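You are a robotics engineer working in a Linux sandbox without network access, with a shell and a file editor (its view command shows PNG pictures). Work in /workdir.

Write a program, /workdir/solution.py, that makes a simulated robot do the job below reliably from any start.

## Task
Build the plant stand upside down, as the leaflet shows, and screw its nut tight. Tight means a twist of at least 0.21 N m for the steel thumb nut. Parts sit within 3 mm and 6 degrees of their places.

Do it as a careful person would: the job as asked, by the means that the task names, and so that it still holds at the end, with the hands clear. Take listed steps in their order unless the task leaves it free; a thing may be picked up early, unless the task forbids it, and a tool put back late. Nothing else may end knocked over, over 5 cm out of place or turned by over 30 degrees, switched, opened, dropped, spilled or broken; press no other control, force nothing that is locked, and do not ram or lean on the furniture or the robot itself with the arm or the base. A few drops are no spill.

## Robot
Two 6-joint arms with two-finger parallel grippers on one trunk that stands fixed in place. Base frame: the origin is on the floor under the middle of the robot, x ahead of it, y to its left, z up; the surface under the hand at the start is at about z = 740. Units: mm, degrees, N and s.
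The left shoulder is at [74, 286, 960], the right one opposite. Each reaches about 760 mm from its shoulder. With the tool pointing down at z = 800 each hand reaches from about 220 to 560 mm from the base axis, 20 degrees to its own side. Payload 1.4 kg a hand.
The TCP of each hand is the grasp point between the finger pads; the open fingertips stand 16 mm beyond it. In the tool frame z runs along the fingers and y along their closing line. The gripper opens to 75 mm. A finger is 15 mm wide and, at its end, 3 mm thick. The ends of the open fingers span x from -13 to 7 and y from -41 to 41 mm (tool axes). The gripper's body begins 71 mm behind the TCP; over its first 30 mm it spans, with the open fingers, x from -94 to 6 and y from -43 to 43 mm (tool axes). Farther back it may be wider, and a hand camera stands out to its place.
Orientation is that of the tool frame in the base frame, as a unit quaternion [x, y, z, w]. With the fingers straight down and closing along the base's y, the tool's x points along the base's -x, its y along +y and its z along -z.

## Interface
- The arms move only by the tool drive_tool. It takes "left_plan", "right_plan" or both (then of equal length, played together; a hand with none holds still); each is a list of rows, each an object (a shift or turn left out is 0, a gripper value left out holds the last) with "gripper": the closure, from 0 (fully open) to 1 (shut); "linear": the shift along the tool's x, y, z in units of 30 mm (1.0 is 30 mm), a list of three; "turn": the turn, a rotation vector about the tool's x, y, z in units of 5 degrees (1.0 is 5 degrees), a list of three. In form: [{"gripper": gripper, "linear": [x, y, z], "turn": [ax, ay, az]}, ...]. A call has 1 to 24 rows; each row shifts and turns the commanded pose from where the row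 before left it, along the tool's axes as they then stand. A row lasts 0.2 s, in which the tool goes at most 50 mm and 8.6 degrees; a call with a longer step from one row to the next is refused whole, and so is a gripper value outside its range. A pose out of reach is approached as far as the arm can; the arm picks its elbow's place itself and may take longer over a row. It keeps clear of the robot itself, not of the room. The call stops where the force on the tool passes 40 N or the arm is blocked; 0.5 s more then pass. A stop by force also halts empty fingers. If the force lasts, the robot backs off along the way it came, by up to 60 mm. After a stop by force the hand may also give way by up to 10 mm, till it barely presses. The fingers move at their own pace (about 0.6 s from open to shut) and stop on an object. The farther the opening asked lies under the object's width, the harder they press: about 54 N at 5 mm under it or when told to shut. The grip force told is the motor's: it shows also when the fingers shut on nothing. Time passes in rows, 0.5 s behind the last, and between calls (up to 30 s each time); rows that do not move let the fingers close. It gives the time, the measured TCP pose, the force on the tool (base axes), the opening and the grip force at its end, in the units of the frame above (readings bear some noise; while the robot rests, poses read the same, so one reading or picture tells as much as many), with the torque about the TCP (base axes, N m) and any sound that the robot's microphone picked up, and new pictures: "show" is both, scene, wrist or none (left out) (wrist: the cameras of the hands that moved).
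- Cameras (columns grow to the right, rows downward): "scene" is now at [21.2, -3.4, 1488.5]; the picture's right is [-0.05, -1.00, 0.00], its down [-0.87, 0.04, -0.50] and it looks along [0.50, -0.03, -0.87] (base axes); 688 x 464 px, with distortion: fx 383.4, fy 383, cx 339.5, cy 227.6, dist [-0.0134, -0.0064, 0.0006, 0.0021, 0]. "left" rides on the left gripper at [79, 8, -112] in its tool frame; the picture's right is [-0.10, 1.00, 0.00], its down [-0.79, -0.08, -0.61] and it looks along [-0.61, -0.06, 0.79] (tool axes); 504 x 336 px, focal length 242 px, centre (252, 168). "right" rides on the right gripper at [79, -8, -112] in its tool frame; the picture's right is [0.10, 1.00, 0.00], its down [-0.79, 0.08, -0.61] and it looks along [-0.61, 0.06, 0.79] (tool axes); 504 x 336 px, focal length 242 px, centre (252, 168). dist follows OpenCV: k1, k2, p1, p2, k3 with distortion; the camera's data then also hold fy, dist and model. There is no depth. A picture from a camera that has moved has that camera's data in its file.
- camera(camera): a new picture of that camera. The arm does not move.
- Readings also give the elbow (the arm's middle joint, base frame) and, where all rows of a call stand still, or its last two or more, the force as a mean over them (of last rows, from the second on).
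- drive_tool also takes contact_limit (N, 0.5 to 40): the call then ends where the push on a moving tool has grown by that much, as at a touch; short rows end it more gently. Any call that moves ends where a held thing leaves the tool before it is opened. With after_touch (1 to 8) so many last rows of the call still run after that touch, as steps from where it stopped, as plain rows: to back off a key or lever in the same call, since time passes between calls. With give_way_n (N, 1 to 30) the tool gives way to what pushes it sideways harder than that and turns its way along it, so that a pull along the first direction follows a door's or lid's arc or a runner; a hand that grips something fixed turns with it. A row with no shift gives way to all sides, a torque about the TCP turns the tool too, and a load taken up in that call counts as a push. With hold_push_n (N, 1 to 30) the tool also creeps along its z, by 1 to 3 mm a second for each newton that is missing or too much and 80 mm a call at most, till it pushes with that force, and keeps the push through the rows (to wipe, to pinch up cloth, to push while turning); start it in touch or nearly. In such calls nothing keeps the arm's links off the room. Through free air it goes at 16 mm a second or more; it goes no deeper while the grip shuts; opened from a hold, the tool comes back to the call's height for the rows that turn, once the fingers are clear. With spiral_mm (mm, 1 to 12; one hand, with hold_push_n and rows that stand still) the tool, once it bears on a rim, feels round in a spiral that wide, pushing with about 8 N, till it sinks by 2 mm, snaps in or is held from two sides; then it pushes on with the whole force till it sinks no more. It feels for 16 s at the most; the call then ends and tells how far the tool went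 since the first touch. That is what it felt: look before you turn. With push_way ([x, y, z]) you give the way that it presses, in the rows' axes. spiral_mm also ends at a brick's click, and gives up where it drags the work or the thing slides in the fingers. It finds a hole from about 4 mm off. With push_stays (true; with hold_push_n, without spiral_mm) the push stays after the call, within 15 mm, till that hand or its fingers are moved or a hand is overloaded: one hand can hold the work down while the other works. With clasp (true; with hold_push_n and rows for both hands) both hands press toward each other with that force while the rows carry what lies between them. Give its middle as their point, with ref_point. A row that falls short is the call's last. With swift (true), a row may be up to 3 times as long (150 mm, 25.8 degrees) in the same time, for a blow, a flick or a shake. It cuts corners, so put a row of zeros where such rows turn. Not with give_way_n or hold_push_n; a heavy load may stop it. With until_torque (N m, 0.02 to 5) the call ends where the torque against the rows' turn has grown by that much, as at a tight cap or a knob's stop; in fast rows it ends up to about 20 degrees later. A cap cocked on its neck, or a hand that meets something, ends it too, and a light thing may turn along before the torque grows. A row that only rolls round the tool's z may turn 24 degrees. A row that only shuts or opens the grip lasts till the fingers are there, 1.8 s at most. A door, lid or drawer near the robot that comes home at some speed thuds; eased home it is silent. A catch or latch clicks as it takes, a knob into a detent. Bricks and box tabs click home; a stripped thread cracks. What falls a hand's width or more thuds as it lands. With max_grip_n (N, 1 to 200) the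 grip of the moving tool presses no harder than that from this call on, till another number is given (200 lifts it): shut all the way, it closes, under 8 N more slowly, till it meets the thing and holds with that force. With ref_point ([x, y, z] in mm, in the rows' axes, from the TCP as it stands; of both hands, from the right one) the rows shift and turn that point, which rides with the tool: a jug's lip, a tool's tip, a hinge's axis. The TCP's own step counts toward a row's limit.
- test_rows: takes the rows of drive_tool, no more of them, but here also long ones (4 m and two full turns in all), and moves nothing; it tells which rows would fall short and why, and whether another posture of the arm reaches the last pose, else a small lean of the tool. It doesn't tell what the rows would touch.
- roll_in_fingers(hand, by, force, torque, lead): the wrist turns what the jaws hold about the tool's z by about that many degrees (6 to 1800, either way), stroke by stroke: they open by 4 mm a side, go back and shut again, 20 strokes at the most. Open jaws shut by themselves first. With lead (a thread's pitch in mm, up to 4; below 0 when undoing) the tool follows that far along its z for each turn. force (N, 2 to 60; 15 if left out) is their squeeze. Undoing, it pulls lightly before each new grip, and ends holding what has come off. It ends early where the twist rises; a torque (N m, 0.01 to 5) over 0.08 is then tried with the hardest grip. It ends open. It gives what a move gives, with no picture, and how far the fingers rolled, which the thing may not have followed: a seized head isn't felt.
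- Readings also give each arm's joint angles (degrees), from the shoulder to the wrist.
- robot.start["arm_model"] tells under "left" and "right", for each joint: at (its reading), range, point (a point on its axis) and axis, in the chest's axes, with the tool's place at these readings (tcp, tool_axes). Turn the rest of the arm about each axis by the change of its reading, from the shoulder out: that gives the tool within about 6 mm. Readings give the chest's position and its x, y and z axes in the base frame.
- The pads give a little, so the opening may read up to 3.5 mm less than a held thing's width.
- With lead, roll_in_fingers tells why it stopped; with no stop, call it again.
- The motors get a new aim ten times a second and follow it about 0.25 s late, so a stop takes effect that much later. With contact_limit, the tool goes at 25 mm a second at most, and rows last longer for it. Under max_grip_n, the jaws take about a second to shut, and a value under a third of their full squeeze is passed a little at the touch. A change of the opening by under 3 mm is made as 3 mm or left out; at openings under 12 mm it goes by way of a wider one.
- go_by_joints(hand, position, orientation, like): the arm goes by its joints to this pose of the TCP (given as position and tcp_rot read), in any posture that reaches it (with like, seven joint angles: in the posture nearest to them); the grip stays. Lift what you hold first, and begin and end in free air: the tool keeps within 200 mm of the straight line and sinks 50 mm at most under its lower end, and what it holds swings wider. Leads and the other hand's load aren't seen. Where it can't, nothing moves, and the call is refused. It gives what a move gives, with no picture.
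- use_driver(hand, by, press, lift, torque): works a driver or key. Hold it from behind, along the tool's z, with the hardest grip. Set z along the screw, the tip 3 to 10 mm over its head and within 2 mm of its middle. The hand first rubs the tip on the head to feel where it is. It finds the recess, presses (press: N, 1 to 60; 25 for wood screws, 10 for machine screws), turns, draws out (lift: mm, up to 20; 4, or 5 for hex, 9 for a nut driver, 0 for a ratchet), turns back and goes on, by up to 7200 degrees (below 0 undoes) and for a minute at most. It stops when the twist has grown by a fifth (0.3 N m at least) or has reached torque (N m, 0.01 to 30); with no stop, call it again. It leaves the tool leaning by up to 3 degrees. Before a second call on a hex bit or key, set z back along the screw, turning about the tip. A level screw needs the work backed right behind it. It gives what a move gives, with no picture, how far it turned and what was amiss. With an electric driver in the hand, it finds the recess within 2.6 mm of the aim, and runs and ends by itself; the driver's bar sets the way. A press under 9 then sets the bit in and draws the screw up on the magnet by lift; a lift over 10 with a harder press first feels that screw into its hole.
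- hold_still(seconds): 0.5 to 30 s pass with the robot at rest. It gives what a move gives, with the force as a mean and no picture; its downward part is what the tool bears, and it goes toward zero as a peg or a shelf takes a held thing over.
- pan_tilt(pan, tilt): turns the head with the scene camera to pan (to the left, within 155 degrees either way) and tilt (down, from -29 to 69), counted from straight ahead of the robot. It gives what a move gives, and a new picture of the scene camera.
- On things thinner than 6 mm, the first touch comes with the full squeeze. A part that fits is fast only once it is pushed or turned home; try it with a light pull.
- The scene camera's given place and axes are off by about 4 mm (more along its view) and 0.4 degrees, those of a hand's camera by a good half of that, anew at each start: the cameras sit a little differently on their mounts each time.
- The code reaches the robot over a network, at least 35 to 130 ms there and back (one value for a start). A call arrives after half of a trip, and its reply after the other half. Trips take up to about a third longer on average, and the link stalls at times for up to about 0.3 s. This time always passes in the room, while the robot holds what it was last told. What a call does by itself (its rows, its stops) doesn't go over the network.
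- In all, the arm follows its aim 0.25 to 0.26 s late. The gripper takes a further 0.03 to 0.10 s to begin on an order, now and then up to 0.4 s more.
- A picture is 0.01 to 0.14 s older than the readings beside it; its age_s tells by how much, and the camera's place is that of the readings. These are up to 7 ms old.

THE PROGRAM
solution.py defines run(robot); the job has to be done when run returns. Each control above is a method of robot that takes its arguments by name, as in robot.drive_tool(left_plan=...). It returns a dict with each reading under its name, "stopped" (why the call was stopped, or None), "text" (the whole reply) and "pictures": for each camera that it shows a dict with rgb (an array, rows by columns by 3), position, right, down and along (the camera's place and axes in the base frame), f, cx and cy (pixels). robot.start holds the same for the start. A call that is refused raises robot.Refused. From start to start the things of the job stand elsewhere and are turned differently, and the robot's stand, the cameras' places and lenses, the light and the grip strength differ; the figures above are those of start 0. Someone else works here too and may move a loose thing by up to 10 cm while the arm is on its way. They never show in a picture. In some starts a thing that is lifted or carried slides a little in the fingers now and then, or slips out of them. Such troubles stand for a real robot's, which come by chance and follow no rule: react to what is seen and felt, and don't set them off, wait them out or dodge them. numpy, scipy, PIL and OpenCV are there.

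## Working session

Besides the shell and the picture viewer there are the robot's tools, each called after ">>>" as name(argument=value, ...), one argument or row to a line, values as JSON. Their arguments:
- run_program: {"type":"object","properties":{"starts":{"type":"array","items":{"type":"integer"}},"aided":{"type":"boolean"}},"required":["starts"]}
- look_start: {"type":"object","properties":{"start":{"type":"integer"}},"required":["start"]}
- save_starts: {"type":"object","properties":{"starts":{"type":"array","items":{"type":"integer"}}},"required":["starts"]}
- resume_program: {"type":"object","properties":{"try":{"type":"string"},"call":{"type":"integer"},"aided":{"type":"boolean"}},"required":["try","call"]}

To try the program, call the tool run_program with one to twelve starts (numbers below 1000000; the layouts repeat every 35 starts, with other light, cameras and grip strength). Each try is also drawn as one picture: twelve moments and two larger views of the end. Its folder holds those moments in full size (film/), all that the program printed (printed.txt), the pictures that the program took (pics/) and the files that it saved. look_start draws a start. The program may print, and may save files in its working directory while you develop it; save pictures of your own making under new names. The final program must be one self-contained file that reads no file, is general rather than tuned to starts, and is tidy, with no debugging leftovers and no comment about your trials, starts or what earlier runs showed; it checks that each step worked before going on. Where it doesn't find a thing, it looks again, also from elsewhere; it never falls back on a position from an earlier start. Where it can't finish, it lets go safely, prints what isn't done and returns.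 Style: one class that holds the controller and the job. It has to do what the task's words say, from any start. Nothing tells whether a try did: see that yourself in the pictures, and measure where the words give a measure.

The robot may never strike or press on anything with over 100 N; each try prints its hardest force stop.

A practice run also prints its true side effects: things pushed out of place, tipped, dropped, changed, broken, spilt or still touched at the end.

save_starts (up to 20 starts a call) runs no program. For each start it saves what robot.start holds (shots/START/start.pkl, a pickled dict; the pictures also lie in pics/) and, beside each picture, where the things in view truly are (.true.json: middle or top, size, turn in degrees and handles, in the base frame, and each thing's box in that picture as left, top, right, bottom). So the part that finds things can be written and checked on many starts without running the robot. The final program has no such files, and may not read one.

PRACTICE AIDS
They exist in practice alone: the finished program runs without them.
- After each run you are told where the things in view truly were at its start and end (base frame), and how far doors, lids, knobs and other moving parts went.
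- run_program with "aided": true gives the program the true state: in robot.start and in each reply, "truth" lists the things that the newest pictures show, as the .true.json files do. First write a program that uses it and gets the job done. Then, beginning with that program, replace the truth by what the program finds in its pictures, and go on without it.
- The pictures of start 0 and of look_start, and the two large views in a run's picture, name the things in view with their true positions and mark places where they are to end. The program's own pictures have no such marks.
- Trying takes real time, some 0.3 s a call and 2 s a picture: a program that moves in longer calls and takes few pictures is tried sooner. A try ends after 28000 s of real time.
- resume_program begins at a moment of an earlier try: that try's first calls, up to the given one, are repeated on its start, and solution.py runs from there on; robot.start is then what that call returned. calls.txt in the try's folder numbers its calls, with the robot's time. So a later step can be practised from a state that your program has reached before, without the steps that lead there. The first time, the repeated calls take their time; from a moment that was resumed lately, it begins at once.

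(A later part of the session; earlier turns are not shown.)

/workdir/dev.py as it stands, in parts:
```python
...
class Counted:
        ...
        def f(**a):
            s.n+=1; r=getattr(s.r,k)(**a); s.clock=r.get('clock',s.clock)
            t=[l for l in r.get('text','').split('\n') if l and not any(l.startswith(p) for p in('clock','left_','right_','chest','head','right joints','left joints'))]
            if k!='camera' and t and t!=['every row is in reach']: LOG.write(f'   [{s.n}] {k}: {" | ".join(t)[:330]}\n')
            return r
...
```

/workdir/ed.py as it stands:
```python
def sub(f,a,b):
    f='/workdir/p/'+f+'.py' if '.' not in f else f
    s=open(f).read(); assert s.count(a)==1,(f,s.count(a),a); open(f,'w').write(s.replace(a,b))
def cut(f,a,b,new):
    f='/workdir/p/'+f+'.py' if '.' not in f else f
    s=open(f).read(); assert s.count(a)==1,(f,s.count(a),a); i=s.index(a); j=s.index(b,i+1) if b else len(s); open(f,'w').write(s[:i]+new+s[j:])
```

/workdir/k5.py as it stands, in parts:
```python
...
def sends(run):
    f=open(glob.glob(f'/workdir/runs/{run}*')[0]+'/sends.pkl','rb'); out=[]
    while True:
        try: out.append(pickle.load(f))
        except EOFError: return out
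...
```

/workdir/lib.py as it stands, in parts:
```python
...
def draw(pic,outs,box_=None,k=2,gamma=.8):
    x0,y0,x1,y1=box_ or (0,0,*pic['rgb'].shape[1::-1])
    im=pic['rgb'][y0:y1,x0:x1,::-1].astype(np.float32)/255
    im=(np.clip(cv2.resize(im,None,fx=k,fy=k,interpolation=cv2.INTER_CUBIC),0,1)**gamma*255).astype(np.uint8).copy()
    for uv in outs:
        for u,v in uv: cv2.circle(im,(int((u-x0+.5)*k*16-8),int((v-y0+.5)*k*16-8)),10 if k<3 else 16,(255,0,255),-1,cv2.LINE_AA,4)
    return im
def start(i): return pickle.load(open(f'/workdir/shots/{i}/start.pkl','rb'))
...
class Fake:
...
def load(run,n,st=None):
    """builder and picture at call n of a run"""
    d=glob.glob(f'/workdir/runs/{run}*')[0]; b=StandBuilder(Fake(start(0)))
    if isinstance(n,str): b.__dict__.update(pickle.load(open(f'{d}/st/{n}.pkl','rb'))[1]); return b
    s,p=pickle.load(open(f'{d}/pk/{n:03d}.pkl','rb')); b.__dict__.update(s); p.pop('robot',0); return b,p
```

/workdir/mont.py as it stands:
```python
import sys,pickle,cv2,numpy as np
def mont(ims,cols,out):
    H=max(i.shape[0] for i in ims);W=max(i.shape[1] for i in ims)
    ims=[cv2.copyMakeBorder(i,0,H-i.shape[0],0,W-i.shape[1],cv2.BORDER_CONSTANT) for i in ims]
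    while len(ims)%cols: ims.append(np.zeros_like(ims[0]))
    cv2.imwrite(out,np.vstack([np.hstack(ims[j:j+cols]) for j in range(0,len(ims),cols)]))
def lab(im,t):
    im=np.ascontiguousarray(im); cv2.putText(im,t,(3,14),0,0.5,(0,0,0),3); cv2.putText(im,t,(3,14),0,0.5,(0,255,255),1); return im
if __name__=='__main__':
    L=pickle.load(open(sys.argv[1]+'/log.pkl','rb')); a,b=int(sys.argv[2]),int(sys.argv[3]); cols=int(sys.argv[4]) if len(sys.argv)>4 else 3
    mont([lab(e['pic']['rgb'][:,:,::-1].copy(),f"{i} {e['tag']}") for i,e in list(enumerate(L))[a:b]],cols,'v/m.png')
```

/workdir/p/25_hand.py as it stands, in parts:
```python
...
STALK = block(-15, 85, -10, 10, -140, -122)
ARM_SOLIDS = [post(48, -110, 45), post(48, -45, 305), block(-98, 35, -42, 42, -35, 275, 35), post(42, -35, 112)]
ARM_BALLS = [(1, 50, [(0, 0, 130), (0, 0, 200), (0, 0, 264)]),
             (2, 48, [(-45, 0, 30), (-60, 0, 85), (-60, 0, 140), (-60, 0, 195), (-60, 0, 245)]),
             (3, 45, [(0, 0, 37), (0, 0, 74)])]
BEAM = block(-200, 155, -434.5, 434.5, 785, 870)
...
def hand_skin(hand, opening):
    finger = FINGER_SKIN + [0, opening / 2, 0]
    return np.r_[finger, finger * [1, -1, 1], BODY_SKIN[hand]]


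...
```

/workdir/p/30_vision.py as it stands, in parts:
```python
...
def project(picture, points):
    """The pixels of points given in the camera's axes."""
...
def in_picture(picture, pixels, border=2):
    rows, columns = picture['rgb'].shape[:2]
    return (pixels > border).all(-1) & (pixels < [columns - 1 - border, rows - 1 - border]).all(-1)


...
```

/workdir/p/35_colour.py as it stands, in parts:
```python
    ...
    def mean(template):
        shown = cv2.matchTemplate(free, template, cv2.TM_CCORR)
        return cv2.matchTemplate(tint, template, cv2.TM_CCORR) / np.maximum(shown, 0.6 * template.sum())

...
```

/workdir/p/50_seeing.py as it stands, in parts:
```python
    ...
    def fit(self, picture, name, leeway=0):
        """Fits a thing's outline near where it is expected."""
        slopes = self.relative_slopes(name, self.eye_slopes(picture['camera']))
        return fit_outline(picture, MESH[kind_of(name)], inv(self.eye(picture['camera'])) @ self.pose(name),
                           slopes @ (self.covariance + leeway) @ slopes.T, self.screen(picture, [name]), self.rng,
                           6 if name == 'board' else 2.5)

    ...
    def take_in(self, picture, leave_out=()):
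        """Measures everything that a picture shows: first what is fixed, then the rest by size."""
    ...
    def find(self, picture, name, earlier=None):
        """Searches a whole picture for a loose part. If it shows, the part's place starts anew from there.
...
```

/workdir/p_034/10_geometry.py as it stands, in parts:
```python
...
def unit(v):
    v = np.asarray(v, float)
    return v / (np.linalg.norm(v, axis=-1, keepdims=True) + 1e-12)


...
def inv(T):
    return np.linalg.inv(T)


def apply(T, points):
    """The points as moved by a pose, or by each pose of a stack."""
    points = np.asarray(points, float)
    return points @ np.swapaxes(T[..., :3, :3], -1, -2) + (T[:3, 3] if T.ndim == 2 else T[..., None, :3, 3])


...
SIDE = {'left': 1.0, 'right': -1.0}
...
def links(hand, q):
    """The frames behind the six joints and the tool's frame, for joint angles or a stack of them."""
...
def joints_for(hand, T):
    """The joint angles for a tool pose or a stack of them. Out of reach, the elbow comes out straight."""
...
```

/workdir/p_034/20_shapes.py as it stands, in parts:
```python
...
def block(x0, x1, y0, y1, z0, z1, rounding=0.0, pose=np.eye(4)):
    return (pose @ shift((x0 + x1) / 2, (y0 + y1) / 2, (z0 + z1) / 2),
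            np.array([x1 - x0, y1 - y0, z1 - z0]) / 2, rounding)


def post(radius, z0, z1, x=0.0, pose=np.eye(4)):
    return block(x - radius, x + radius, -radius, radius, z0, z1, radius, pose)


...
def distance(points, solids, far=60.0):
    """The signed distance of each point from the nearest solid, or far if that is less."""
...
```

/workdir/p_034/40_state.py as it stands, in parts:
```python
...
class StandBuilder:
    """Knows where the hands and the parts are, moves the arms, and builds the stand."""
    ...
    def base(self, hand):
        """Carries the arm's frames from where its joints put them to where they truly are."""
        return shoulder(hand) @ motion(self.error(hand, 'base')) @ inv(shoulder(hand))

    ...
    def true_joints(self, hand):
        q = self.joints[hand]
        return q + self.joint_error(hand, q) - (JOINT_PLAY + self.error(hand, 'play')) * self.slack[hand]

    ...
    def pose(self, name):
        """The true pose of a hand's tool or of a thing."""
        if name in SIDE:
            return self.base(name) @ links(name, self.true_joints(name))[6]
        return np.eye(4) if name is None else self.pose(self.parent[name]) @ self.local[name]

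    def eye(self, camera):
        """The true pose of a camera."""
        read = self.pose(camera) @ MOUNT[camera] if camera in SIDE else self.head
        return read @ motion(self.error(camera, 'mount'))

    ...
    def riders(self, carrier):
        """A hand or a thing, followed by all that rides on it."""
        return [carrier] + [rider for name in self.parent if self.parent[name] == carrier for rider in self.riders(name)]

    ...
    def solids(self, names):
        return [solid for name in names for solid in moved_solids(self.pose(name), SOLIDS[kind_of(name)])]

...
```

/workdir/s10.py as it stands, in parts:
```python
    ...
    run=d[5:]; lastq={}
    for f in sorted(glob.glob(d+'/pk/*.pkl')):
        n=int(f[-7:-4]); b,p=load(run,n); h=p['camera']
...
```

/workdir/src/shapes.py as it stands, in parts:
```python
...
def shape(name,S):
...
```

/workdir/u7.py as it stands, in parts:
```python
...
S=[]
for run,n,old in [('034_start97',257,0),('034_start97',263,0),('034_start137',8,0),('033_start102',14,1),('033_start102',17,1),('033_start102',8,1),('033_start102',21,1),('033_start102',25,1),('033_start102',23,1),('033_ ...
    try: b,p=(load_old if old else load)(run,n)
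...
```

```bash
cd /workdir; export OMP_NUM_THREADS=1 OPENBLAS_NUM_THREADS=1
cat > u9.py <<'E'
from lib import *
for n in (257,263,273,284,297):
    b,p=load('034_start97',n); b.take_in(p,b.riders('top')); ok=b.find(p,'top'); f=b.fit(p,'top'); print(n,ok,b.pose('top')[:3,3],f and round(f['support'],2),b.missed)
E
python u9.py; grep -n "enter.*False\|took False\|TRAVEL\|SLID\|put down\|move part\|locate.*False\|left the tool" runs/034_*/log.txt | grep -v "start137\|start97" | cut -c10-150
```

```text
257 True [304.49 -49.5  753.36] 0.74 set()
263 True [305.18 -49.73 753.22] 0.73 set()
273 True [304.95 -49.75 753.21] 0.73 set()
284 True [305.4  -49.85 753.39] 0.7 set()
297 True [306.3  -50.7  752.27] 0.6 set()
start144/log.txt:197:[346 447s] SLID leg4 right [  1.5  -1.3 -19.2   0.3  -1.    2.4]
start86/log.txt:67:[96 154s] SLID pillar left [ 3.2 -0.   4.9  0.2 -1.2 -0. ]
start86/log.txt:102:[147 217s] SLID leg1 right [ 1.3  0.7  5.9  0.2 -0.6 -0.7]
start86/log.txt:164:[263 372s] SLID leg3 right [ 4.  -0.1  3.4 -0.4  3.8 -0.4]
start86/log.txt:200:[331 460s] TRAVEL FAILED left [205.6  22.  971. ]
start86/log.txt:201:[334 473s] SLID leg4 left [-1.2 -0.2  4.3  2.2  2.7  0.8]
start87/log.txt:46:[60 105s] SLID cleat left [ 0.6  0.3 -0.5  0.3  4.8 -0.1]
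start87/log.txt:124:[202 269s] SLID leg2 right [ 0.2 -0.1  5.3 -0.1 -1.1 -0.2]
start87/log.txt:216:   [363] drive_tool: stopped in row 5 (left hand): the held thing left the tool; the commanded pose is now the measured o
start87/log.txt:217:[363 473s] TRAVEL FAILED left [375.1  -3.4 975.7]
start87/log.txt:258:[431 568s] SLID nut right [ 1.8 -0.  -3.   0.4 -0.4 -0.3]
start88/log.txt:99:[162 221s] TRAVEL FAILED left [211.   62.6 965.5]
start88/log.txt:100:[164 224s] SLID leg1 left [-5.1  1.2 18.4 -1.2  3.1 -0.3]
start88/log.txt:104:[167 226s] SLID leg1 right [ 7.2  0.1 -7.5  2.  10.2 -0.7]
start88/log.txt:118:[193 252s] SLID leg1 right [-1.3  1.1 -3.2  0.3  0.7 -1.2]
start88/log.txt:190:[304 408s] enter leg3 False
start89/log.txt:112:[190 263s] SLID leg2 left [ 0.1  0.1  6.8 -0.6  4.9 -0.9]
start89/log.txt:167:[287 381s] TRAVEL FAILED left [ 240.3  501.  1010. ]
start91/log.txt:82:[131 174s] enter leg1 False
start91/log.txt:181:[299 387s] enter leg4 False
start93/log.txt:31:[29 67s] TRAVEL FAILED right [384.5   4.2 816.9]
start93/log.txt:33:[30 68s] TRAVEL FAILED right [384.5   4.2 816.9]
start93/log.txt:34:[30 68s]  took False gap 70.0 
start93/log.txt:283:[235 347s] SLID leg2 right [-3.7  1.2  3.2  0.5 -2.  -1.2]
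start94/log.txt:58:[78 135s] SLID pillar left [ 3.5  0.   5.1 -0.6 -0.4  0.2]
start94/log.txt:86:[124 190s] SLID leg1 right [ 5.2 -0.1  2.1  0.1 11.5 -0.5]
start94/log.txt:188:[298 426s] SLID leg4 right [-0.4  0.   4.5 -0.1 -1.7  0.3]
start95/log.txt:193:[334 429s]  took False gap 47.0 
start96/log.txt:136:[208 312s] SLID leg2 left [-0.2  0.   1.4  4.1  2.2  3. ]
start96/log.txt:140:[210 314s] SLID leg2 right [ 2.3 -0.1 -1.7 -6.6  6.9 -3.8]
start96/log.txt:277:[459 616s] enter nut False
```

```bash
cd /workdir; sed -n '212,240p' runs/034_start87/log.txt | grep -v "   at " | sed -E 's/(board|rack|socket):[^ ]* //g' | cut -c1-220; echo =====; sed -n '28,36p' runs/034_start93/log.txt | cut -c1-260;  echo ====; sed -n '97,120p' runs/034_start88/log.txt | sed -E 's/(board|rack|socket):[^ ]* //g'| cut -c1-200; grep -c "   at " runs/034_*/log.txt | cut -c10- | tr '\n' ' '
```

```text
[358 466s] look left doubt 0.4 plate:0.93/194/3 
[360 469s]  took True gap 20.3 [-1.7  0.  -0.6  0.1 -0.2 -0.2]
[362 471s] look left doubt 0.5 plate:0.87/182/1 
[362 471s] MARK plate_held
   [363] drive_tool: stopped in row 5 (left hand): the held thing left the tool; the commanded pose is now the measured one
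[363 473s] TRAVEL FAILED left [375.1  -3.4 975.7]
[365 478s] look scene  top:0.60/141/3 cleat:0.80/74/0 pillar:0.80/85/0 leg1:0.81/67/0 leg2:0.79/45/1 leg3:0.84/69/0 leg4:0.81/60/0 plate:0.39/57/2 WIDE-plate:0.49/57/2 nut:0.86/22/0 MISSED plate
[365 478s] find plate True [593.4 165.2 751.9] yaw 2 tilt 0 plate:0.86/49/0
[368 484s] look left doubt 0.9 
[368 484s] find plate True [592.2 164.5 752.3] yaw 0 tilt 2 plate:0.90/157/0
[368 484s] locate plate True
[368 484s] take plate left lean 30 [-4.8  1.3 21.4]
[371 489s] look left doubt 0.6 plate:0.93/176/5 
[373 490s] look left doubt 0.6 plate:0.92/194/2 
[378 496s]  took True gap 20.3 [-0.4  0.   0.4 -0.1 -0.   0.1]
[380 498s] look left doubt 0.6 plate:0.87/178/1 
[380 498s] MARK plate_held
[382 502s] look left doubt 0.5 top:0.74/43/1 pillar:0.93/160/6 leg1:0.92/58/1 leg2:0.85/197/3 leg3:0.72/53/1 leg4:0.88/172/4 plate:0.84/181/4 
[387 513s] look right doubt 0.5 top:0.61/234/7 cleat:0.83/136/1 pillar:0.68/173/1 leg1:0.78/86/13 leg2:0.70/142/14 leg3:0.83/92/3 leg4:0.75/80/4 plate:0.76/74/2 
[387 513s] MARK plate_gate
[390 515s] look left doubt 0.4 pillar:0.91/177/2 leg1:0.94/36/1 leg2:0.85/233/4 leg3:0.67/138/10 leg4:0.89/184/3 plate:0.84/184/3 
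[391 515s] look right doubt 0.5 top:0.58/226/1 cleat:0.82/136/0 pillar:0.69/174/1 leg1:0.77/85/5 leg2:0.69/137/1 leg3:0.81/93/1 leg4:0.75/77/3 plate:0.72/75/7 
[393 518s] enter plate True
[406 527s] look left doubt 0.5 top:0.92/29/0 cleat:0.98/13/0 pillar:0.87/55/1 leg1:0.97/52/0 leg2:0.83/217/4 leg3:0.74/118/8 leg4:0.89/158/1 plate:0.82/169/1 
=====
[26 55s] locate cleat True
[26 55s] take cleat right lean 30 [-5.   0.  21.4]
   [29] drive_tool: the right forearm leant on something, up to 10 N | stops so far: 1 | stopped in row 18 (right hand): the arm was blocked (forearm on something outside); the commanded pose is now the measured one
[29 67s] TRAVEL FAILED right [384.5   4.2 816.9]
   [30] drive_tool: the right forearm leant on something, up to 17 N | stops so far: 2 | stopped in row 3 (right hand): the arm was blocked; the commanded pose is now the measured one
[30 68s] TRAVEL FAILED right [384.5   4.2 816.9]
[30 68s]  took False gap 70.0 
   [31] drive_tool: stops so far: 2
   [32] drive_tool: stops so far: 2
====
[158 209s] look right doubt 0.7 top:0.62/26/4 pillar:0.85/83/4 leg1:0.75/148/1 plate:0.84/72/1 
   [161] test_rows: left hand would fall short: row 5, 6, 7, 8, 9, 14, 15, 16 (row 5: the arm would meet the robot's body; short by 18.0 mm and 4.0 degrees; another posture of the arm reaches the last
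[162 221s] TRAVEL FAILED left [211.   62.6 965.5]
[164 224s] SLID leg1 left [-5.1  1.2 18.4 -1.2  3.1 -0.3]
[164 224s] look left doubt 0.8 top:0.43/36/7 pillar:0.37/175/2 WIDE-pillar:0.46/162/2 leg1:0.46/113/8 leg1:0.67/167/8 plate:0.42/54/0 WIDE-plate:0.47/54/1 MISSED socket,pillar
[164 224s] MARK leg1_gate
[166 226s]    at [ 2.2 -1.7  4.7 -0.1 -0.1  0.1] want [ 0.4 -0.   5.9] push 0.0
[167 226s] SLID leg1 right [ 7.2  0.1 -7.5  2.  10.2 -0.7]
[167 226s] look right doubt 0.6 top:0.60/51/5 pillar:0.89/179/7 leg1:0.41/86/4 leg1:0.70/102/7 plate:0.86/82/0 nut:0.63/17/0 
[168 226s] look left doubt 0.6 top:0.79/36/6 pillar:0.61/179/5 leg1:0.73/97/14 plate:0.88/53/3 
[170 230s]    at [ 0.8  0.8 -9.1 -0.2  0.4  0.2] want [ 0.3 -0.  -5. ] push 1.5
[170 230s] enter leg1 True
[172 231s]    at [  1.1   0.7 -18.5  -0.2   0.2   0.3] want [ -0.   -0.  -17.1] push 0.5
[174 233s]    at [  0.8   0.3 -33.8  -0.4   0.    0.2] want [ -0.   -0.  -35.7] push 0.5
[176 234s]    at [  0.9  -0.1 -39.4  -0.6  -0.1   0.3] want [ -0.   -0.  -40.8] push 1.1
[178 236s]    at [  0.8   0.2 -40.5  -0.3   0.1   0.2] want [ -0.   -0.  -40.8] push 2.0
[180 237s]    at [  0.7   0.2 -40.7  -0.3   0.1   0.2] want [ -0.   -0.  -41.5] push 2.1
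[187 241s] look right doubt 0.6 top:0.69/69/0 pillar:0.89/229/3 leg1:0.90/110/1 plate:0.86/83/1 nut:0.78/24/1 
[188 241s] look left doubt 0.6 top:0.88/38/1 pillar:0.64/167/1 leg1:0.81/144/34 WIDE-leg1:0.85/155/4 plate:0.86/53/1 
[188 241s] leg1 seated at [-1.3 -0.4  2.3] False
[188 241s] take leg1 right lean 26 [22.6  0.  29. ]
[193 252s] SLID leg1 right [-1.3  1.1 -3.2  0.3  0.7 -1.2]
[193 252s] look right doubt 0.5 top:0.63/70/1 pillar:0.90/198/1 leg1:0.74/121/6 leg1:0.87/161/0 plate:0.85/83/1 nut:0.68/24/1 
[195 254s] look right doubt 0.5 top:0.64/109/4 pillar:0.90/319/1 leg1:0.94/66/0 plate:0.85/85/1 nut:0.62/19/0 
start137/log.txt:0 start144/log.txt:60 start86/log.txt:69 start87/log.txt:54 start88/log.txt:89 start89/log.txt:61 start91/log.txt:69 start93/log.txt:56 start94/log.txt:67 start95/log.txt:58 start96/log.txt:74 start97/log.txt:55 
```

```bash
cd /workdir; export OMP_NUM_THREADS=1 OPENBLAS_NUM_THREADS=1
sed -n '1,27p;36,48p' runs/034_start93/log.txt | sed -E 's/(board|rack|socket):[^ ]* //g'| cut -c1-210
cat > u10.py <<'E'
from lib import *
from g2 import true_world
S=[]
with open('runs/034_start93/sends.pkl','rb') as f:
    try:
        while 1: S.append(pickle.load(f))
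    except EOFError: pass
b,p=load('034_start93',26)
for s in S:
    if 27<=s['n']<=34:
        h=s['hand']; b.joints[h]=s['q']; T=b.pose(h)
        fr=b.base(h)@np.array(links(h,b.true_joints(h)))
        balls=np.concatenate([apply(fr[l],c) for l,_,c in ARM_BALLS]); rad=np.concatenate([[r]*len(c) for _,r,c in ARM_BALLS])
        pts=apply(T,hand_skin(h,70))
        print(s['n'],h,s['ok'],s['q'],T[:3,3],'F',s['F'])
        print('   ',{n:(round(float((distance(balls,b.solids([n]),200)-rad).min())),round(float(distance(pts,b.solids([n]),200).min()))) for n in b.local},'beam',(distance(balls,[BEAM],200)-rad).min().round(),distance(pts,[BEAM],200).min().round())
        print('   ',fr[:,:3,3].round().tolist())
E
python u10.py; ls runs/034_start93/film
```

```text
[0 0s] find top True [539.7 -76.  751.8] yaw 89 tilt 0 top:0.77/229/0
[3 7s] look scene  leg1:0.77/73/1 leg2:0.71/71/0 leg3:0.72/71/0 leg4:0.68/69/0 
[3 7s] find top True [540.4 -76.4 750.5] yaw 89 tilt 0 top:0.77/229/0
[3 7s] find cleat True [378.   18.4 751.8] yaw 122 tilt 0 cleat:0.87/117/0
[3 7s] find pillar True [456.5 350.6 739.8] yaw 31 tilt 0 pillar:0.79/128/0
[3 7s] find plate False 
[3 7s] find nut True [380.4 202.3 751.8] yaw -1 tilt 0 nut:0.87/28/0
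[5 13s] look left doubt 1.5 top:0.68/109/7 cleat:0.65/25/2 nut:0.93/41/0 
[7 19s] look left doubt 0.9 top:0.73/242/2 cleat:0.78/109/2 leg1:0.70/47/1 leg2:0.74/30/1 leg3:0.78/25/1 leg4:0.81/23/1 nut:0.84/48/0 
[9 24s] look left doubt 0.8 top:0.77/246/15 pillar:0.89/196/2 nut:0.77/42/0 
[12 33s] look right doubt 1.0 top:0.73/229/6 cleat:0.88/113/1 leg1:0.79/114/2 leg2:0.72/118/2 leg3:0.83/49/2 
[14 37s] look right doubt 0.7 top:0.77/207/7 leg1:0.74/135/2 leg2:0.69/123/2 leg3:0.67/105/2 leg4:0.69/65/1 
[16 41s] look right doubt 0.7 top:0.62/262/2 cleat:0.79/95/0 leg1:0.77/137/2 leg2:0.79/150/2 leg3:0.83/137/2 leg4:0.70/59/4 nut:0.68/22/0 
[18 45s] look scene  top:0.76/229/1 cleat:0.85/117/0 pillar:0.79/128/0 leg1:0.76/73/0 leg2:0.71/71/0 leg3:0.72/71/0 leg4:0.69/69/0 nut:0.86/28/0 
[18 45s] find plate False 
[19 45s] look scene  top:0.77/229/1 cleat:0.88/117/0 pillar:0.79/128/0 leg1:0.77/73/0 leg2:0.71/71/0 leg3:0.73/71/0 leg4:0.68/69/0 nut:0.86/28/0 
[19 45s] find plate False 
[20 45s] look scene  top:0.76/229/0 cleat:0.87/117/0 pillar:0.79/127/0 leg1:0.77/73/0 leg2:0.72/71/0 leg3:0.73/71/0 leg4:0.69/69/0 nut:0.87/28/0 
[20 45s] find plate False 
[22 49s] look left doubt 0.7 top:0.66/109/1 pillar:0.85/244/3 
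[22 49s] find plate True [630.7  75.  751.6] yaw -2 tilt 0 plate:0.89/69/0
[24 52s] look left doubt 0.8 
[24 52s] find plate True [630.8  74.7 751.5] yaw -3 tilt 1 plate:0.90/162/0
[24 52s] locate plate True
[24 52s] MARK begun
[26 55s] look left doubt 0.5 top:0.66/238/4 pillar:0.79/44/3 nut:0.81/52/0 
[26 55s] find cleat True [375.8  18.4 752.1] yaw 122 tilt 0 cleat:0.97/299/0
   [32] drive_tool: stops so far: 2
[33 77s] look left doubt 0.6 top:0.71/220/21 plate:0.89/81/4 
[33 77s] find cleat True [375.8  17.8 751.7] yaw 122 tilt 1 cleat:0.98/238/0
[33 77s] locate cleat True
   [34] drive_tool: stops so far: 2
   [35] drive_tool: stops so far: 2
[36 88s] look right doubt 0.5 cleat:0.91/166/1 pillar:0.73/154/3 leg1:0.75/63/10 plate:0.74/75/3 nut:0.66/32/0 
[36 88s] find top True [536.2 -74.5 752.8] yaw 90 tilt 0 top:0.68/443/0
[36 88s] locate top True
[36 88s] move stand [536.2 -74.5 752.8] 90 -> [ 475.  -115.1  751.8] 74
[36 88s] take top right lean 40 [ -4.5   4.5 166.8]
   [37] drive_tool: stops so far: 2
   [38] drive_tool: stops so far: 2
27 left True [-42.9    7.83  89.74  81.    92.76   0.75] [ 256.2   482.42 1008.29] F [-1.1, -1.2, -1.7]
    {'board': (150, 200), 'rack': (150, 200), 'socket': (150, 200), 'leg1': (150, 200), 'leg2': (150, 200), 'leg3': (150, 200), 'leg4': (150, 200), 'top': (150, 200), 'cleat': (150, 200), 'pillar': (150, 200), 'nut': (150, 200), 'plate': (150, 200)} beam 150.0 158.0
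    [[70.0, 300.0, 957.0], [85.0, 314.0, 958.0], [108.0, 340.0, 1219.0], [289.0, 513.0, 1248.0], [289.0, 512.0, 1174.0], [289.0, 512.0, 1174.0], [256.0, 482.0, 1008.0]]
28 right True [-51.3    9.69  87.57  85.28  89.58   5.31] [ 226.91 -509.25 1009.61] F [-0.5, 0.3, -0.6]
    {'board': (150, 200), 'rack': (150, 200), 'socket': (150, 200), 'leg1': (150, 200), 'leg2': (150, 200), 'leg3': (150, 200), 'leg4': (150, 200), 'top': (150, 200), 'cleat': (150, 200), 'pillar': (150, 200), 'nut': (150, 200), 'plate': (150, 200)} beam 150.0 159.0
    [[57.0, -301.0, 961.0], [69.0, -316.0, 962.0], [95.0, -352.0, 1222.0], [255.0, -545.0, 1250.0], [255.0, -544.0, 1176.0], [255.0, -544.0, 1176.0], [227.0, -509.0, 1010.0]]
29 right False [23.04 47.46 82.78 52.9  60.02 85.26] [401.78 -19.18 828.3 ] F [2.0, 1.8, -0.1]
    {'board': (150, 55), 'rack': (149, 96), 'socket': (150, 199), 'leg1': (129, 112), 'leg2': (150, 158), 'leg3': (150, 200), 'leg4': (150, 200), 'top': (47, 19), 'cleat': (150, 38), 'pillar': (150, 200), 'nut': (150, 187), 'plate': (150, 182)} beam 130.0 200.0
    [[57.0, -301.0, 961.0], [75.0, -292.0, 962.0], [252.0, -213.0, 1141.0], [458.0, -122.0, 1028.0], [457.0, -123.0, 954.0], [457.0, -123.0, 954.0], [402.0, -19.0, 828.0]]
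30 right False [24.76 48.06 81.41 52.96 59.36 87.65] [399.29  -4.2  830.46] F [-0.9, -0.6, -0.5]
    {'board': (150, 57), 'rack': (150, 110), 'socket': (150, 190), 'leg1': (140, 125), 'leg2': (150, 172), 'leg3': (150, 200), 'leg4': (150, 200), 'top': (43, 22), 'cleat': (150, 39), 'pillar': (150, 200), 'nut': (150, 174), 'plate': (150, 176)} beam 129.0 200.0
    [[57.0, -301.0, 961.0], [75.0, -292.0, 962.0], [251.0, -206.0, 1139.0], [456.0, -108.0, 1029.0], [456.0, -109.0, 955.0], [456.0, -109.0, 955.0], [399.0, -4.0, 830.0]]
31 right True [-51.04  10.41  86.72  85.27  89.89   5.67] [ 229.79 -511.78 1009.46] F [-1.8, 3.8, -3.6]
    {'board': (150, 200), 'rack': (150, 200), 'socket': (150, 200), 'leg1': (150, 200), 'leg2': (150, 200), 'leg3': (150, 200), 'leg4': (150, 200), 'top': (150, 200), 'cleat': (150, 200), 'pillar': (150, 200), 'nut': (150, 200), 'plate': (150, 200)} beam 150.0 161.0
    [[57.0, -301.0, 961.0], [69.0, -316.0, 962.0], [97.0, -354.0, 1221.0], [258.0, -547.0, 1250.0], [258.0, -546.0, 1176.0], [258.0, -546.0, 1176.0], [230.0, -512.0, 1009.0]]
32 left True [42.71 34.57 88.35 43.54 90.25  4.25] [373.93  20.4  846.99] F [-6.7, 7.1, -0.2]
    {'board': (150, 77), 'rack': (150, 200), 'socket': (150, 195), 'leg1': (150, 200), 'leg2': (150, 200), 'leg3': (150, 200), 'leg4': (150, 200), 'top': (150, 102), 'cleat': (150, 60), 'pillar': (150, 200), 'nut': (150, 149), 'plate': (150, 200)} beam 144.0 142.0
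    [[70.0, 300.0, 957.0], [85.0, 287.0, 958.0], [195.0, 183.0, 1174.0], [373.0, 25.0, 1091.0], [385.0, 17.0, 1019.0], [385.0, 17.0, 1019.0], [374.0, 20.0, 847.0]]
34 left True [-42.57   8.04  89.3   81.29  92.66   1.09] [ 258.05  481.36 1009.23] F [0.3, 0.2, -0.3]
    {'board': (150, 200), 'rack': (150, 200), 'socket': (150, 200), 'leg1': (150, 200), 'leg2': (150, 200), 'leg3': (150, 200), 'leg4': (150, 200), 'top': (150, 200), 'cleat': (150, 200), 'pillar': (150, 200), 'nut': (150, 200), 'plate': (150, 200)} beam 150.0 159.0
    [[70.0, 300.0, 957.0], [85.0, 314.0, 958.0], [109.0, 340.0, 1219.0], [291.0, 512.0, 1249.0], [291.0, 512.0, 1175.0], [291.0, 512.0, 1175.0], [258.0, 481.0, 1009.0]]
00_0s.png
01_33s.png
02_61s.png
03_103s.png
04_151s.png
05_215s.png
06_347s.png
07_479s.png
08_625s.png
09_731s.png
10_860s.png
11_956s.png
```

```bash
cd /workdir; python - <<'E'
import cv2,numpy as np
a=cv2.imread('runs/034_start93/film/02_61s.png'); print(a.shape)
b=cv2.imread('runs/034_start93/ov/003.jpg'); 
h=620; ims=[cv2.resize(x,(int(x.shape[1]*h/x.shape[0]),h),interpolation=cv2.INTER_AREA) for x in(a,b)]
cv2.imwrite('v/m.png',np.hstack(ims))
E
```

```text
(400, 640, 3)
```

View /workdir/v/m.png

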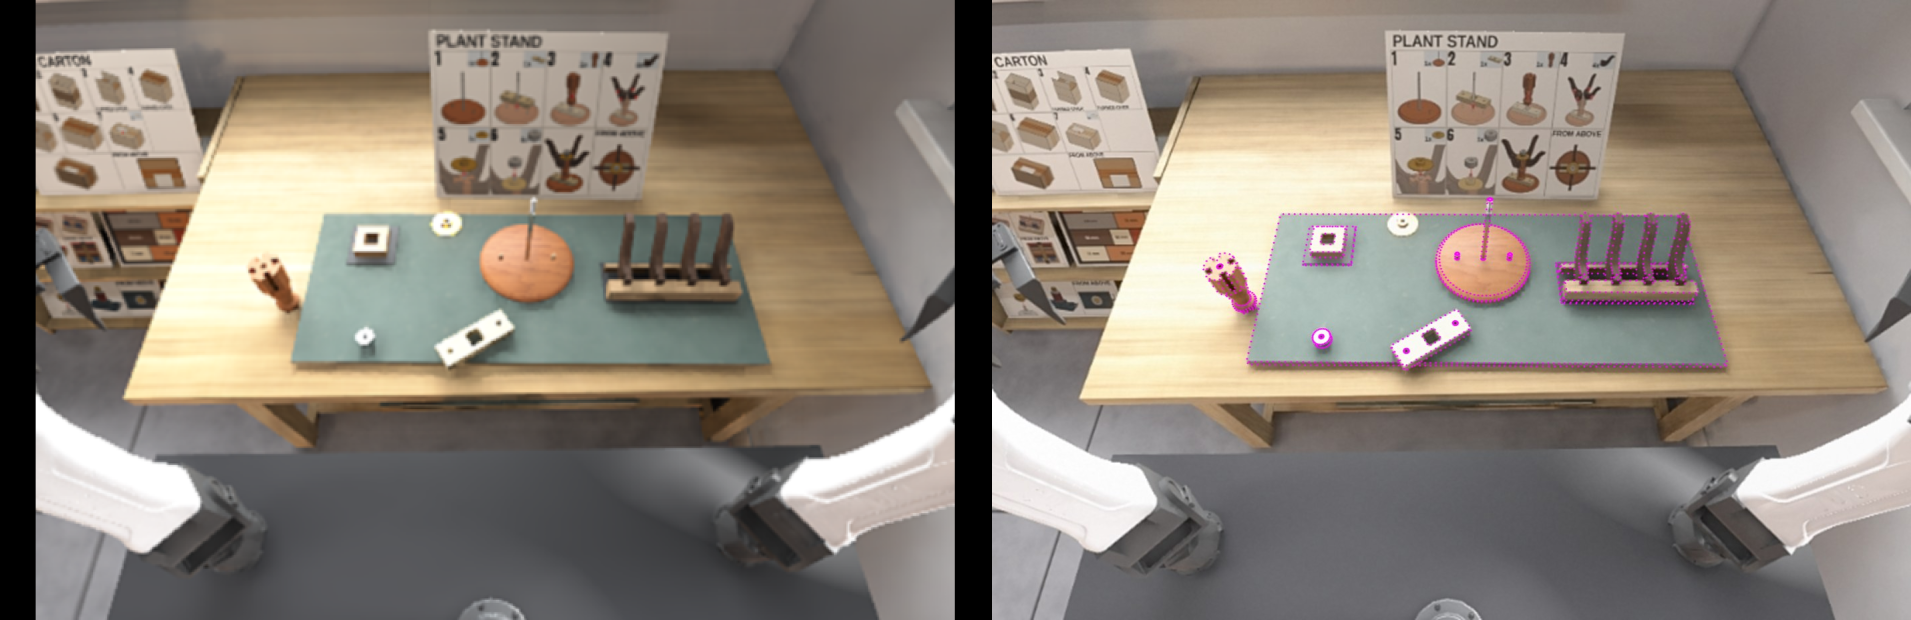

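```bash
cd /workdir; export OMP_NUM_THREADS=1 OPENBLAS_NUM_THREADS=1
cat >> u10.py <<'E'
print()
b,p=load('034_start93',26)
for s in S:
    if s['n'] in(29,30):
        h=s['hand']
        for lab_,q in(('at',s['q']),('aim',joints_for(h,s['aim']))):
            b.joints[h]=q; fr=b.base(h)@np.array(links(h,b.true_joints(h)))
            tip=apply(b.pose('top'),[(0,0,173)])[0]
            print(s['n'],lab_,q,[apply(inv(f),tip).round().tolist() for f in fr[2:]])
E
python u10.py | tail -4; grep -n -A22 "^def links" p/10_geometry.py; grep "^29 \|^30 \|^ *29\b\|^ *30\b" runs/034_start93/calls.txt | cut -c1-400; grep -l "leant\|blocked" runs/03*/log.txt
```

```text
29 at [23.04 47.46 82.78 52.9  60.02 85.26] [[-40.0, 11.0, 379.0], [-91.0, 11.0, 101.0], [-91.0, 29.0, 3.0], [-18.0, 29.0, -89.0], [-62.0, 89.0, -137.0]]
29 aim [23.04 47.46 82.78 52.9  60.02 85.26] [[-40.0, 11.0, 379.0], [-91.0, 11.0, 101.0], [-91.0, 29.0, 3.0], [-18.0, 29.0, -89.0], [-62.0, 89.0, -137.0]]
30 at [24.76 48.06 81.41 52.96 59.36 87.65] [[-35.0, -5.0, 377.0], [-86.0, -5.0, 103.0], [-86.0, 23.0, 18.0], [-29.0, 23.0, -84.0], [-73.0, 84.0, -143.0]]
30 aim [24.76 48.06 81.41 52.96 59.36 87.65] [[-35.0, -5.0, 377.0], [-86.0, -5.0, 103.0], [-86.0, 23.0, 18.0], [-29.0, 23.0, -84.0], [-73.0, 84.0, -143.0]]
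141:def links(hand, q):
142-    """The frames behind the six joints and the tool's frame, for joint angles or a stack of them."""
143-    s = SIDE[hand]
144-    q = np.moveaxis(np.asarray(q, float), -1, 0)
145-    steps = [shoulder(hand) @ rz(-s * q[0]), shift(20) @ ry(q[1]), shift(z=264) @ ry(q[2]),
146-             shift(-60, 0, 245) @ ry(q[3]), shift(z=74) @ rx(-s * q[4]), ry(q[5]),
147-             shift(44, -166.3 * s) @ rx(90 * s)]
148-    for i in range(1, 7):
149-        steps[i] = steps[i - 1] @ steps[i]
150-    return steps
151-
152-
153-def screws(hand, q):
154-    """The twist of the tool, in base axes, for a degree at each joint."""
155-    return np.radians([adjoint(T)[:, 3:] @ axis for T, axis in zip(links(hand, q), JOINT_AXES[hand])]).T
156-
157-
158-def bend(hand, q, point, force, torque=(0, 0, 0)):
159-    """The degrees by which the joints' aims must lead for the tool to exert a force at a point and a torque (N m)."""
160-    moment = np.cross(apply(links(hand, q)[6], point), force) + 1000 * np.asarray(torque)
161-    return np.degrees(np.degrees(np.r_[force, moment] @ screws(hand, q)) / 1000 / JOINT_STIFFNESS)
162-
163-
29 67.0 s drive_tool
30 68.2 s drive_tool
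runs/033_start82/log.txt
runs/034_start93/log.txt
```

```bash
cd /workdir; export OMP_NUM_THREADS=1 OPENBLAS_NUM_THREADS=1
grep -B2 -A1 "leant\|blocked" runs/033_start82/log.txt | cut -c1-250
cat > u11.py <<'E'
from lib import *
# pictures in which the other arm's fourth link shows best
C=[]
for d in sorted(glob.glob('runs/034_*'))[:6]:
    for f in sorted(glob.glob(d+'/pk/*.pkl'))[8::2]:
        s,p=pickle.load(open(f,'rb')); b=StandBuilder(Fake(start(0))); b.__dict__.update(s); cam=p['camera']
        for h in SIDE:
            if h==cam: continue
            F=b.base(h)@links(h,b.true_joints(h))[3]; V=inv(b.eye(cam))@F
            P=apply(V,[(-100,0,74),(50,0,74),(0,0,0),(0,0,120)])
            if P[:,2].min()>60 and in_picture(p,project(p,P)).all():
                side=abs(unit(V[:3,3])@V[:3,1]); C.append((side*p['f']/P[:,2].mean(),f,h))
C.sort(reverse=True); print(len(C)); ims=[]
for sc,f,h in C[:24:4]:
    s,p=pickle.load(open(f,'rb')); b=StandBuilder(Fake(start(0))); b.__dict__.update(s); cam=p['camera']; print(sc,f,h,cam)
    F=b.base(h)@links(h,b.true_joints(h))[3]; V=inv(b.eye(cam))@F
    g=np.array([(x,0,z) for x in range(-100,61,20) for z in range(-26,135,20)]); uv=project(p,apply(V,g)); c=uv.mean(0).astype(int)
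    x0=int(np.clip(c[0]-110,0,p['rgb'].shape[1]-220)); y0=int(np.clip(c[1]-110,0,p['rgb'].shape[0]-220))
    im=draw(p,[uv],(x0,y0,x0+220,y0+220),2,.55)
    for pt,t in(((-100,0,74),'-100'),((0,0,74),'J5'),((0,0,0),'J4')):
        u,v=(project(p,apply(V,[pt]))[0]-[x0,y0])*2; cv2.putText(im,t,(int(u),int(v)),0,.5,(0,255,255),1); cv2.circle(im,(int(u),int(v)),3,(0,255,255),-1)
    ims.append(im)
mont(ims,3,'v/m.png')
E
python u11.py
```

```text
[24 56s] locate cleat True
[24 56s] take cleat left lean 20 [ 9.4  0.  21.1]
   [26] drive_tool: the left forearm leant on something, up to 13 N
[27 62s] look left doubt 0.5 board:0.92/70/3 top:0.11/193/0 WIDE-top:0.18/172/9 cleat:0.97/253/0 nut:0.45/76/15 WIDE-nut:0.48/77/1 MISSED top
65
0.7211658046234865 runs/034_start89/pk/170.pkl right left
0.652789887685654 runs/034_start144/pk/321.pkl right left
0.6363055848976533 runs/034_start88/pk/188.pkl right left
0.60564681555075 runs/034_start87/pk/607.pkl right left
0.6028649816413042 runs/034_start87/pk/519.pkl right left
0.6013719221143435 runs/034_start87/pk/479.pkl right left
```

View /workdir/v/m.png

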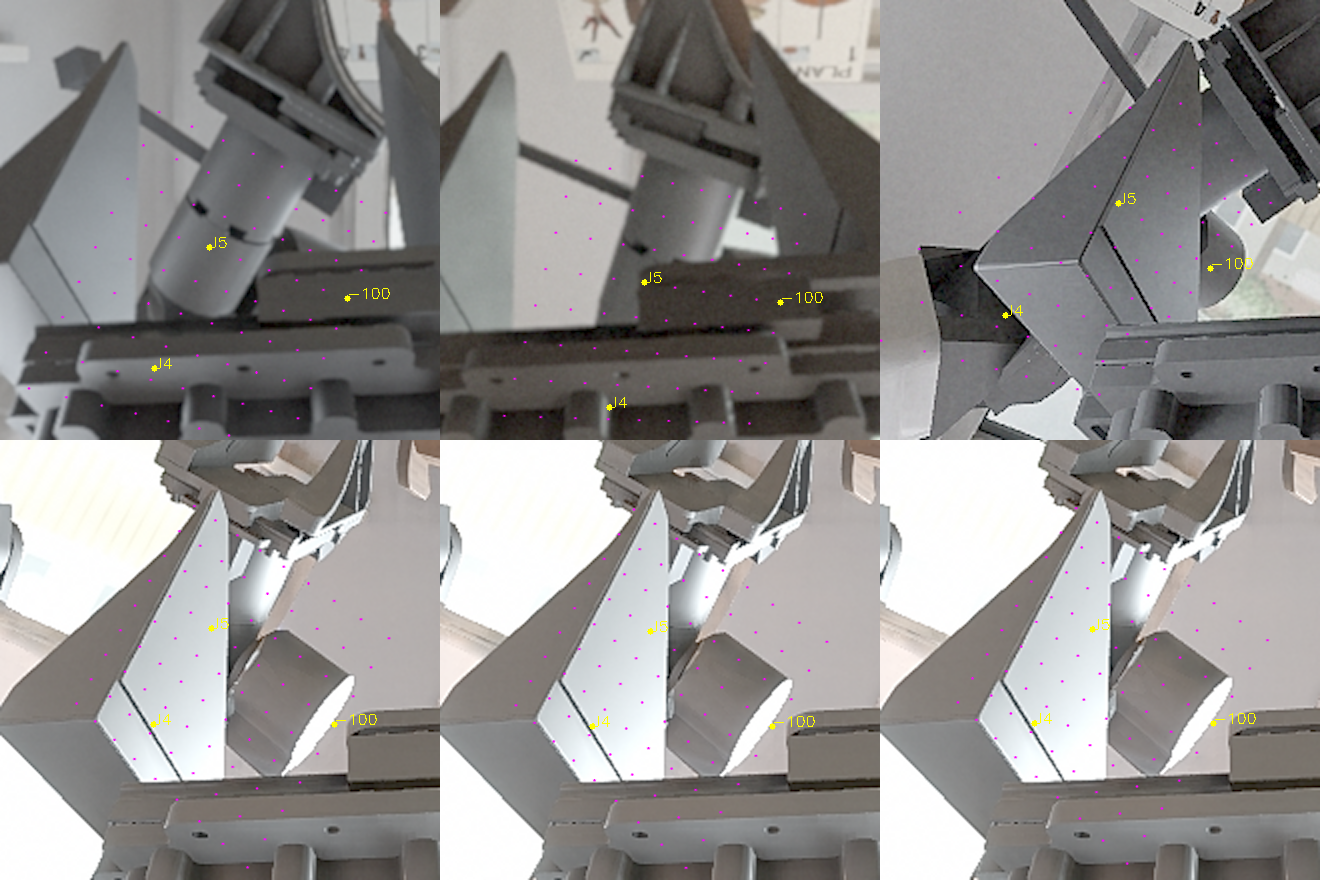

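```bash
cd /workdir; export OMP_NUM_THREADS=1 OPENBLAS_NUM_THREADS=1
cat > fx13.py <<'E'
from ed import *
sub('25_hand',"block(-98, 35, -42, 42, -35, 275, 35), post(42, -35, 112)]","block(-98, 35, -42, 42, -35, 275, 35),\n              block(-94, 42, -38, 38, -35, 110, 30)]")
sub('25_hand',"(3, 45, [(0, 0, 37), (0, 0, 74)])]","(3, 45, [(0, 0, 37), (0, 0, 74), (-61, 0, 71)])]")
E
python fx13.py
cat t6.py | head -40
(python t6.py $(seq 0 2 34) > /tmp/t6a.txt 2>&1 &) ; (python t6.py $(seq 1 2 33) > /tmp/t6b.txt 2>&1 &)
f(){ awk -v a=$2 -v b=$3 'NR>=a&&NR<=b' runs/034_start$1/log.txt | grep "   at \|enter\|MARK\|SLID" | cut -c1-110; }; f 91 62 104; echo; f 91 160 204; echo; f 88 168 212
```

```text
from lib import *
def step(b,n):
    s=''; c,T=b.plan(n)
    if c>EASY[kind_of(n)]+5:
        R=b.choose_rest(n,min(c-2,10))
        if R is not None:
            s+=f'<{R[0,3]:.0f},{R[1,3]:.0f},{heading(R):.0f}>'; b.put(n,'board',inv(b.pose('board'))@R,spread(.1,.1)); c,T=b.plan(n)
    if T is not None:
        s+=f'[{T[0,3]:.0f},{T[1,3]:.0f},{wrap(heading(T)-heading(b.pose("top"))):.0f}]'; b.local['top']=inv(b.pose('board'))@T
    c=b.choose(n,b.ways_in(n))
    s+=describe(b,n,c).replace('lean','').replace('leg','L')+' '
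    p=SEATS[kind_of(n)][0]; b.put(n,p,b.free_seats(n)[c[4] if c else 0],spread(.1,.1)); b.fitted.append(n)
    return s
if __name__=='__main__':
  for i in ([int(a) for a in sys.argv[1:]] or range(35)):
    b=ideal(i); t=time.time(); s=f'{i:2d} '
    for n in PARTS[1:]: s+=step(b,n)
    k=b.choose_stroke(); s+=f'{k[0][0]}{len(k[1])*8},{k[2]}' if k else 'NOSTROKE'
    print(s,f'{time.time()-t:.0f}s',flush=True)
[95 134s]    at [  -0.9   -0.  -101.1    0.1    0.2    0.2] want [   0.     0.1 -100.3] push 0.5
[97 136s]    at [  -0.4   -0.3 -125.3    0.1    0.1    0.1] want [   0.     0.  -125.1] push 0.5
[99 138s]    at [  -0.9   -0.2 -150.2   -0.     0.1    0.2] want [   0.     0.  -149.3] push 0.5
[101 140s]    at [  -0.9    0.1 -155.6   -0.    -0.     0.2] want [   0.     0.  -156.1] push 0.5
[103 141s]    at [  -1.5    0.1 -155.8   -0.     0.1    0.1] want [   0.     0.  -156.6] push 2.0
[111 145s] MARK pillar_done
[123 158s] MARK leg1_held
[130 174s] MARK leg1_gate
[131 174s]    at [-0.3 -0.1 26.5  0.   0.6  0.6] want [ 0.6 -0.1 27. ] push 0.0
[131 174s] enter leg1 False
[132 174s]    at [-0.3 -0.1 26.5  0.   0.6  0.6] want [ 0.6 -0.1 27. ] push 0.0
[134 181s]    at [ 0.3  0.1 26.7  0.   0.1 -0.2] want [ 0. -0. 28.] push 0.0
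[137 186s] MARK leg1_gate
[138 188s]    at [-0.8  0.3  7.7  0.1 -0.1  0.1] want [ 0.6 -0.   6. ] push 0.0
[142 192s]    at [ 0.2  0.4 -1.   0.1 -0.5 -0.2] want [ 0.4 -0.  -5. ] push 1.5
[144 194s]    at [ 0.6  0.9 -1.1  0.5 -0.1  0. ] want [ 0.9 -0.6 -4. ] push 2.5
[146 197s]    at [ 0.6  0.8 -0.4  0.4 -0.1 -0.3] want [ 1.  -0.6 -5. ] push 1.5
[148 200s]    at [ 0.2  0.6 -0.7  0.5 -0.  -0.3] want [ 1.  -1.4 -3.4] push 2.5
[149 201s]    at [-2.3 -0.2  6.7  0.2  0.  -0.3] want [ 0.5 -0.   6. ] push 0.0
[153 204s]    at [-0.1 -0.6 -1.1  0.4 -0.3  0.1] want [ 1.  -1.4 -5. ] push 1.5
[155 206s]    at [ 2.6  0.1 -0.9  0.4 -0.1  0.2] want [ 2.  -1.1 -4.1] push 2.5
[157 209s]    at [ 2.5 -0.  -3.5  0.3 -0.  -0. ] want [ 2.1 -1.1 -5. ] push 1.5
[157 209s] enter leg1 True
[159 210s]    at [  0.2  -0.1 -12.3   0.1  -0.   -0. ] want [  0.   -0.  -11.5] push 0.5
[161 212s]    at [  0.1   0.  -29.1  -0.   -0.    0.1] want [  0.   -0.  -28.6] push 0.5

[292 376s] MARK leg4_held
[297 385s] MARK leg4_gate
[299 387s]    at [ 0.4  1.8 21.9  0.2  0.7  0.5] want [ 0.1  0.7 22.2] push 0.0
[299 387s] enter leg4 False
[301 388s]    at [-0.5  2.3 21.3  0.4  0.6  0.6] want [-1.2  2.3 21.3] push 0.0
[303 394s]    at [-0.4 -0.5 27.1  0.   0.  -0.3] want [-0. -0. 28.] push 0.0
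[306 398s] MARK leg4_gate
[308 400s]    at [-0.   0.2  7.1  0.1 -0.3 -0.1] want [ 0.5 -0.   6. ] push 0.0
[312 403s]    at [-0.  -0.4 -8.  -0.   0.   0.2] want [ 0.4 -0.  -5. ] push 1.5
[312 403s] enter leg4 True
[314 405s]    at [  0.1  -0.6 -17.   -0.1  -0.    0.1] want [ -0.  -0. -16.] push 0.5
[316 406s]    at [  0.   -0.5 -33.9  -0.    0.    0.1] want [ -0.   -0.  -33.5] push 0.5
[318 408s]    at [  0.1  -0.3 -40.   -0.   -0.    0.1] want [ -0.   -0.  -40.8] push 0.5
[320 410s]    at [  0.5  -0.4 -40.4  -0.1  -0.    0.1] want [ -0.  -0. -41.] push 2.0
[328 414s] MARK leg4_done

[283 370s] MARK leg3_gate
[284 374s]    at [-0.1 -1.4  7.6 -0.3 -0.2 -0.1] want [0.5 0.  6. ] push 0.0
[287 377s]    at [ 1.5  0.1  0.5 -0.3 -0.3  0.1] want [ 0.3 -0.  -5. ] push 1.5
[288 380s]    at [ 0.8  0.3  0.2 -0.2 -0.2  0.3] want [-0.6 -0.1 -2.5] push 2.5
[289 382s]    at [-0.6 -2.   0.  -0.6 -0.3  0.3] want [-0.6 -0.1 -5. ] push 1.5
[290 385s]    at [-1.2 -2.   0.1 -0.7 -0.2 -0. ] want [-0.4  0.6 -3. ] push 2.5
[291 386s]    at [-0.9 -1.3  4.7  0.   0.1 -0. ] want [ 0.5 -0.   6. ] push 0.0
[294 389s]    at [-1.6 -0.8  0.1 -0.4 -0.  -0. ] want [-0.4  0.6 -5. ] push 1.5
[295 392s]    at [-1.4 -0.3 -0.3 -0.5  0.2 -0.1] want [ 0.4  0.8 -2.9] push 2.5
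[296 394s]    at [-0.1 -2.1 -0.  -0.9 -0.2 -0.1] want [ 0.4  0.8 -5. ] push 1.5
[297 396s]    at [-0.2 -0.3  0.  -0.3 -0.1  0.1] want [ 0.1  1.6 -3. ] push 2.5
[298 398s]    at [-0.3 -0.5  8.2 -0.3 -0.1  0.1] want [ 0.5 -0.   6. ] push 0.0
[301 400s]    at [ 0.4 -1.1  0.5 -0.7 -0.2 -0.1] want [ 0.1  1.6 -5. ] push 1.5
[302 403s]    at [-1.3 -1.6  0.3 -0.8  0.2 -0.1] want [ 0.   2.3 -2.5] push 2.5
[303 405s]    at [-1.  -0.5  0.1 -0.6  0.1  0. ] want [ 0.   2.3 -5. ] push 1.5
[304 408s]    at [-1.1 -0.8  0.1 -0.4  0.3 -0.6] want [ 0.6  2.4 -2.9] push 2.5
[304 408s] enter leg3 False
[305 409s]    at [-1.7 -1.8 16.9 -0.1  0.7 -0.7] want [-1.3 -0.8 20. ] push 0.0
[306 411s]    at [-0.4 -0.9 27.4  0.   0.  -0.1] want [-0.  0. 28.] push 0.0
[308 411s] MARK leg3_gate
[309 415s]    at [-0.   0.6  5.6  0.1  0.   0. ] want [ 0.5 -0.   6. ] push 0.0
[312 418s]    at [ 1.2  1.1 -9.6  0.4 -0.2  0. ] want [ 0.4 -0.  -4.9] push 1.5
[312 418s] enter leg3 True
[313 419s]    at [  1.2   0.5 -19.4   0.2  -0.3   0.1] want [  0.   -0.  -17.6] push 0.5
[314 421s]    at [  1.   -0.1 -37.4   0.   -0.3   0. ] want [  0.  -0. -37.] push 0.5
[315 423s]    at [  1.    0.5 -40.3   0.5  -0.1   0.1] want [ -0.   -0.  -40.8] push 2.0
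[316 424s]    at [  1.    0.5 -40.2   0.4  -0.2   0.1] want [ -0.   -0.  -41.3] push 2.1
[321 427s] MARK leg3_done
```

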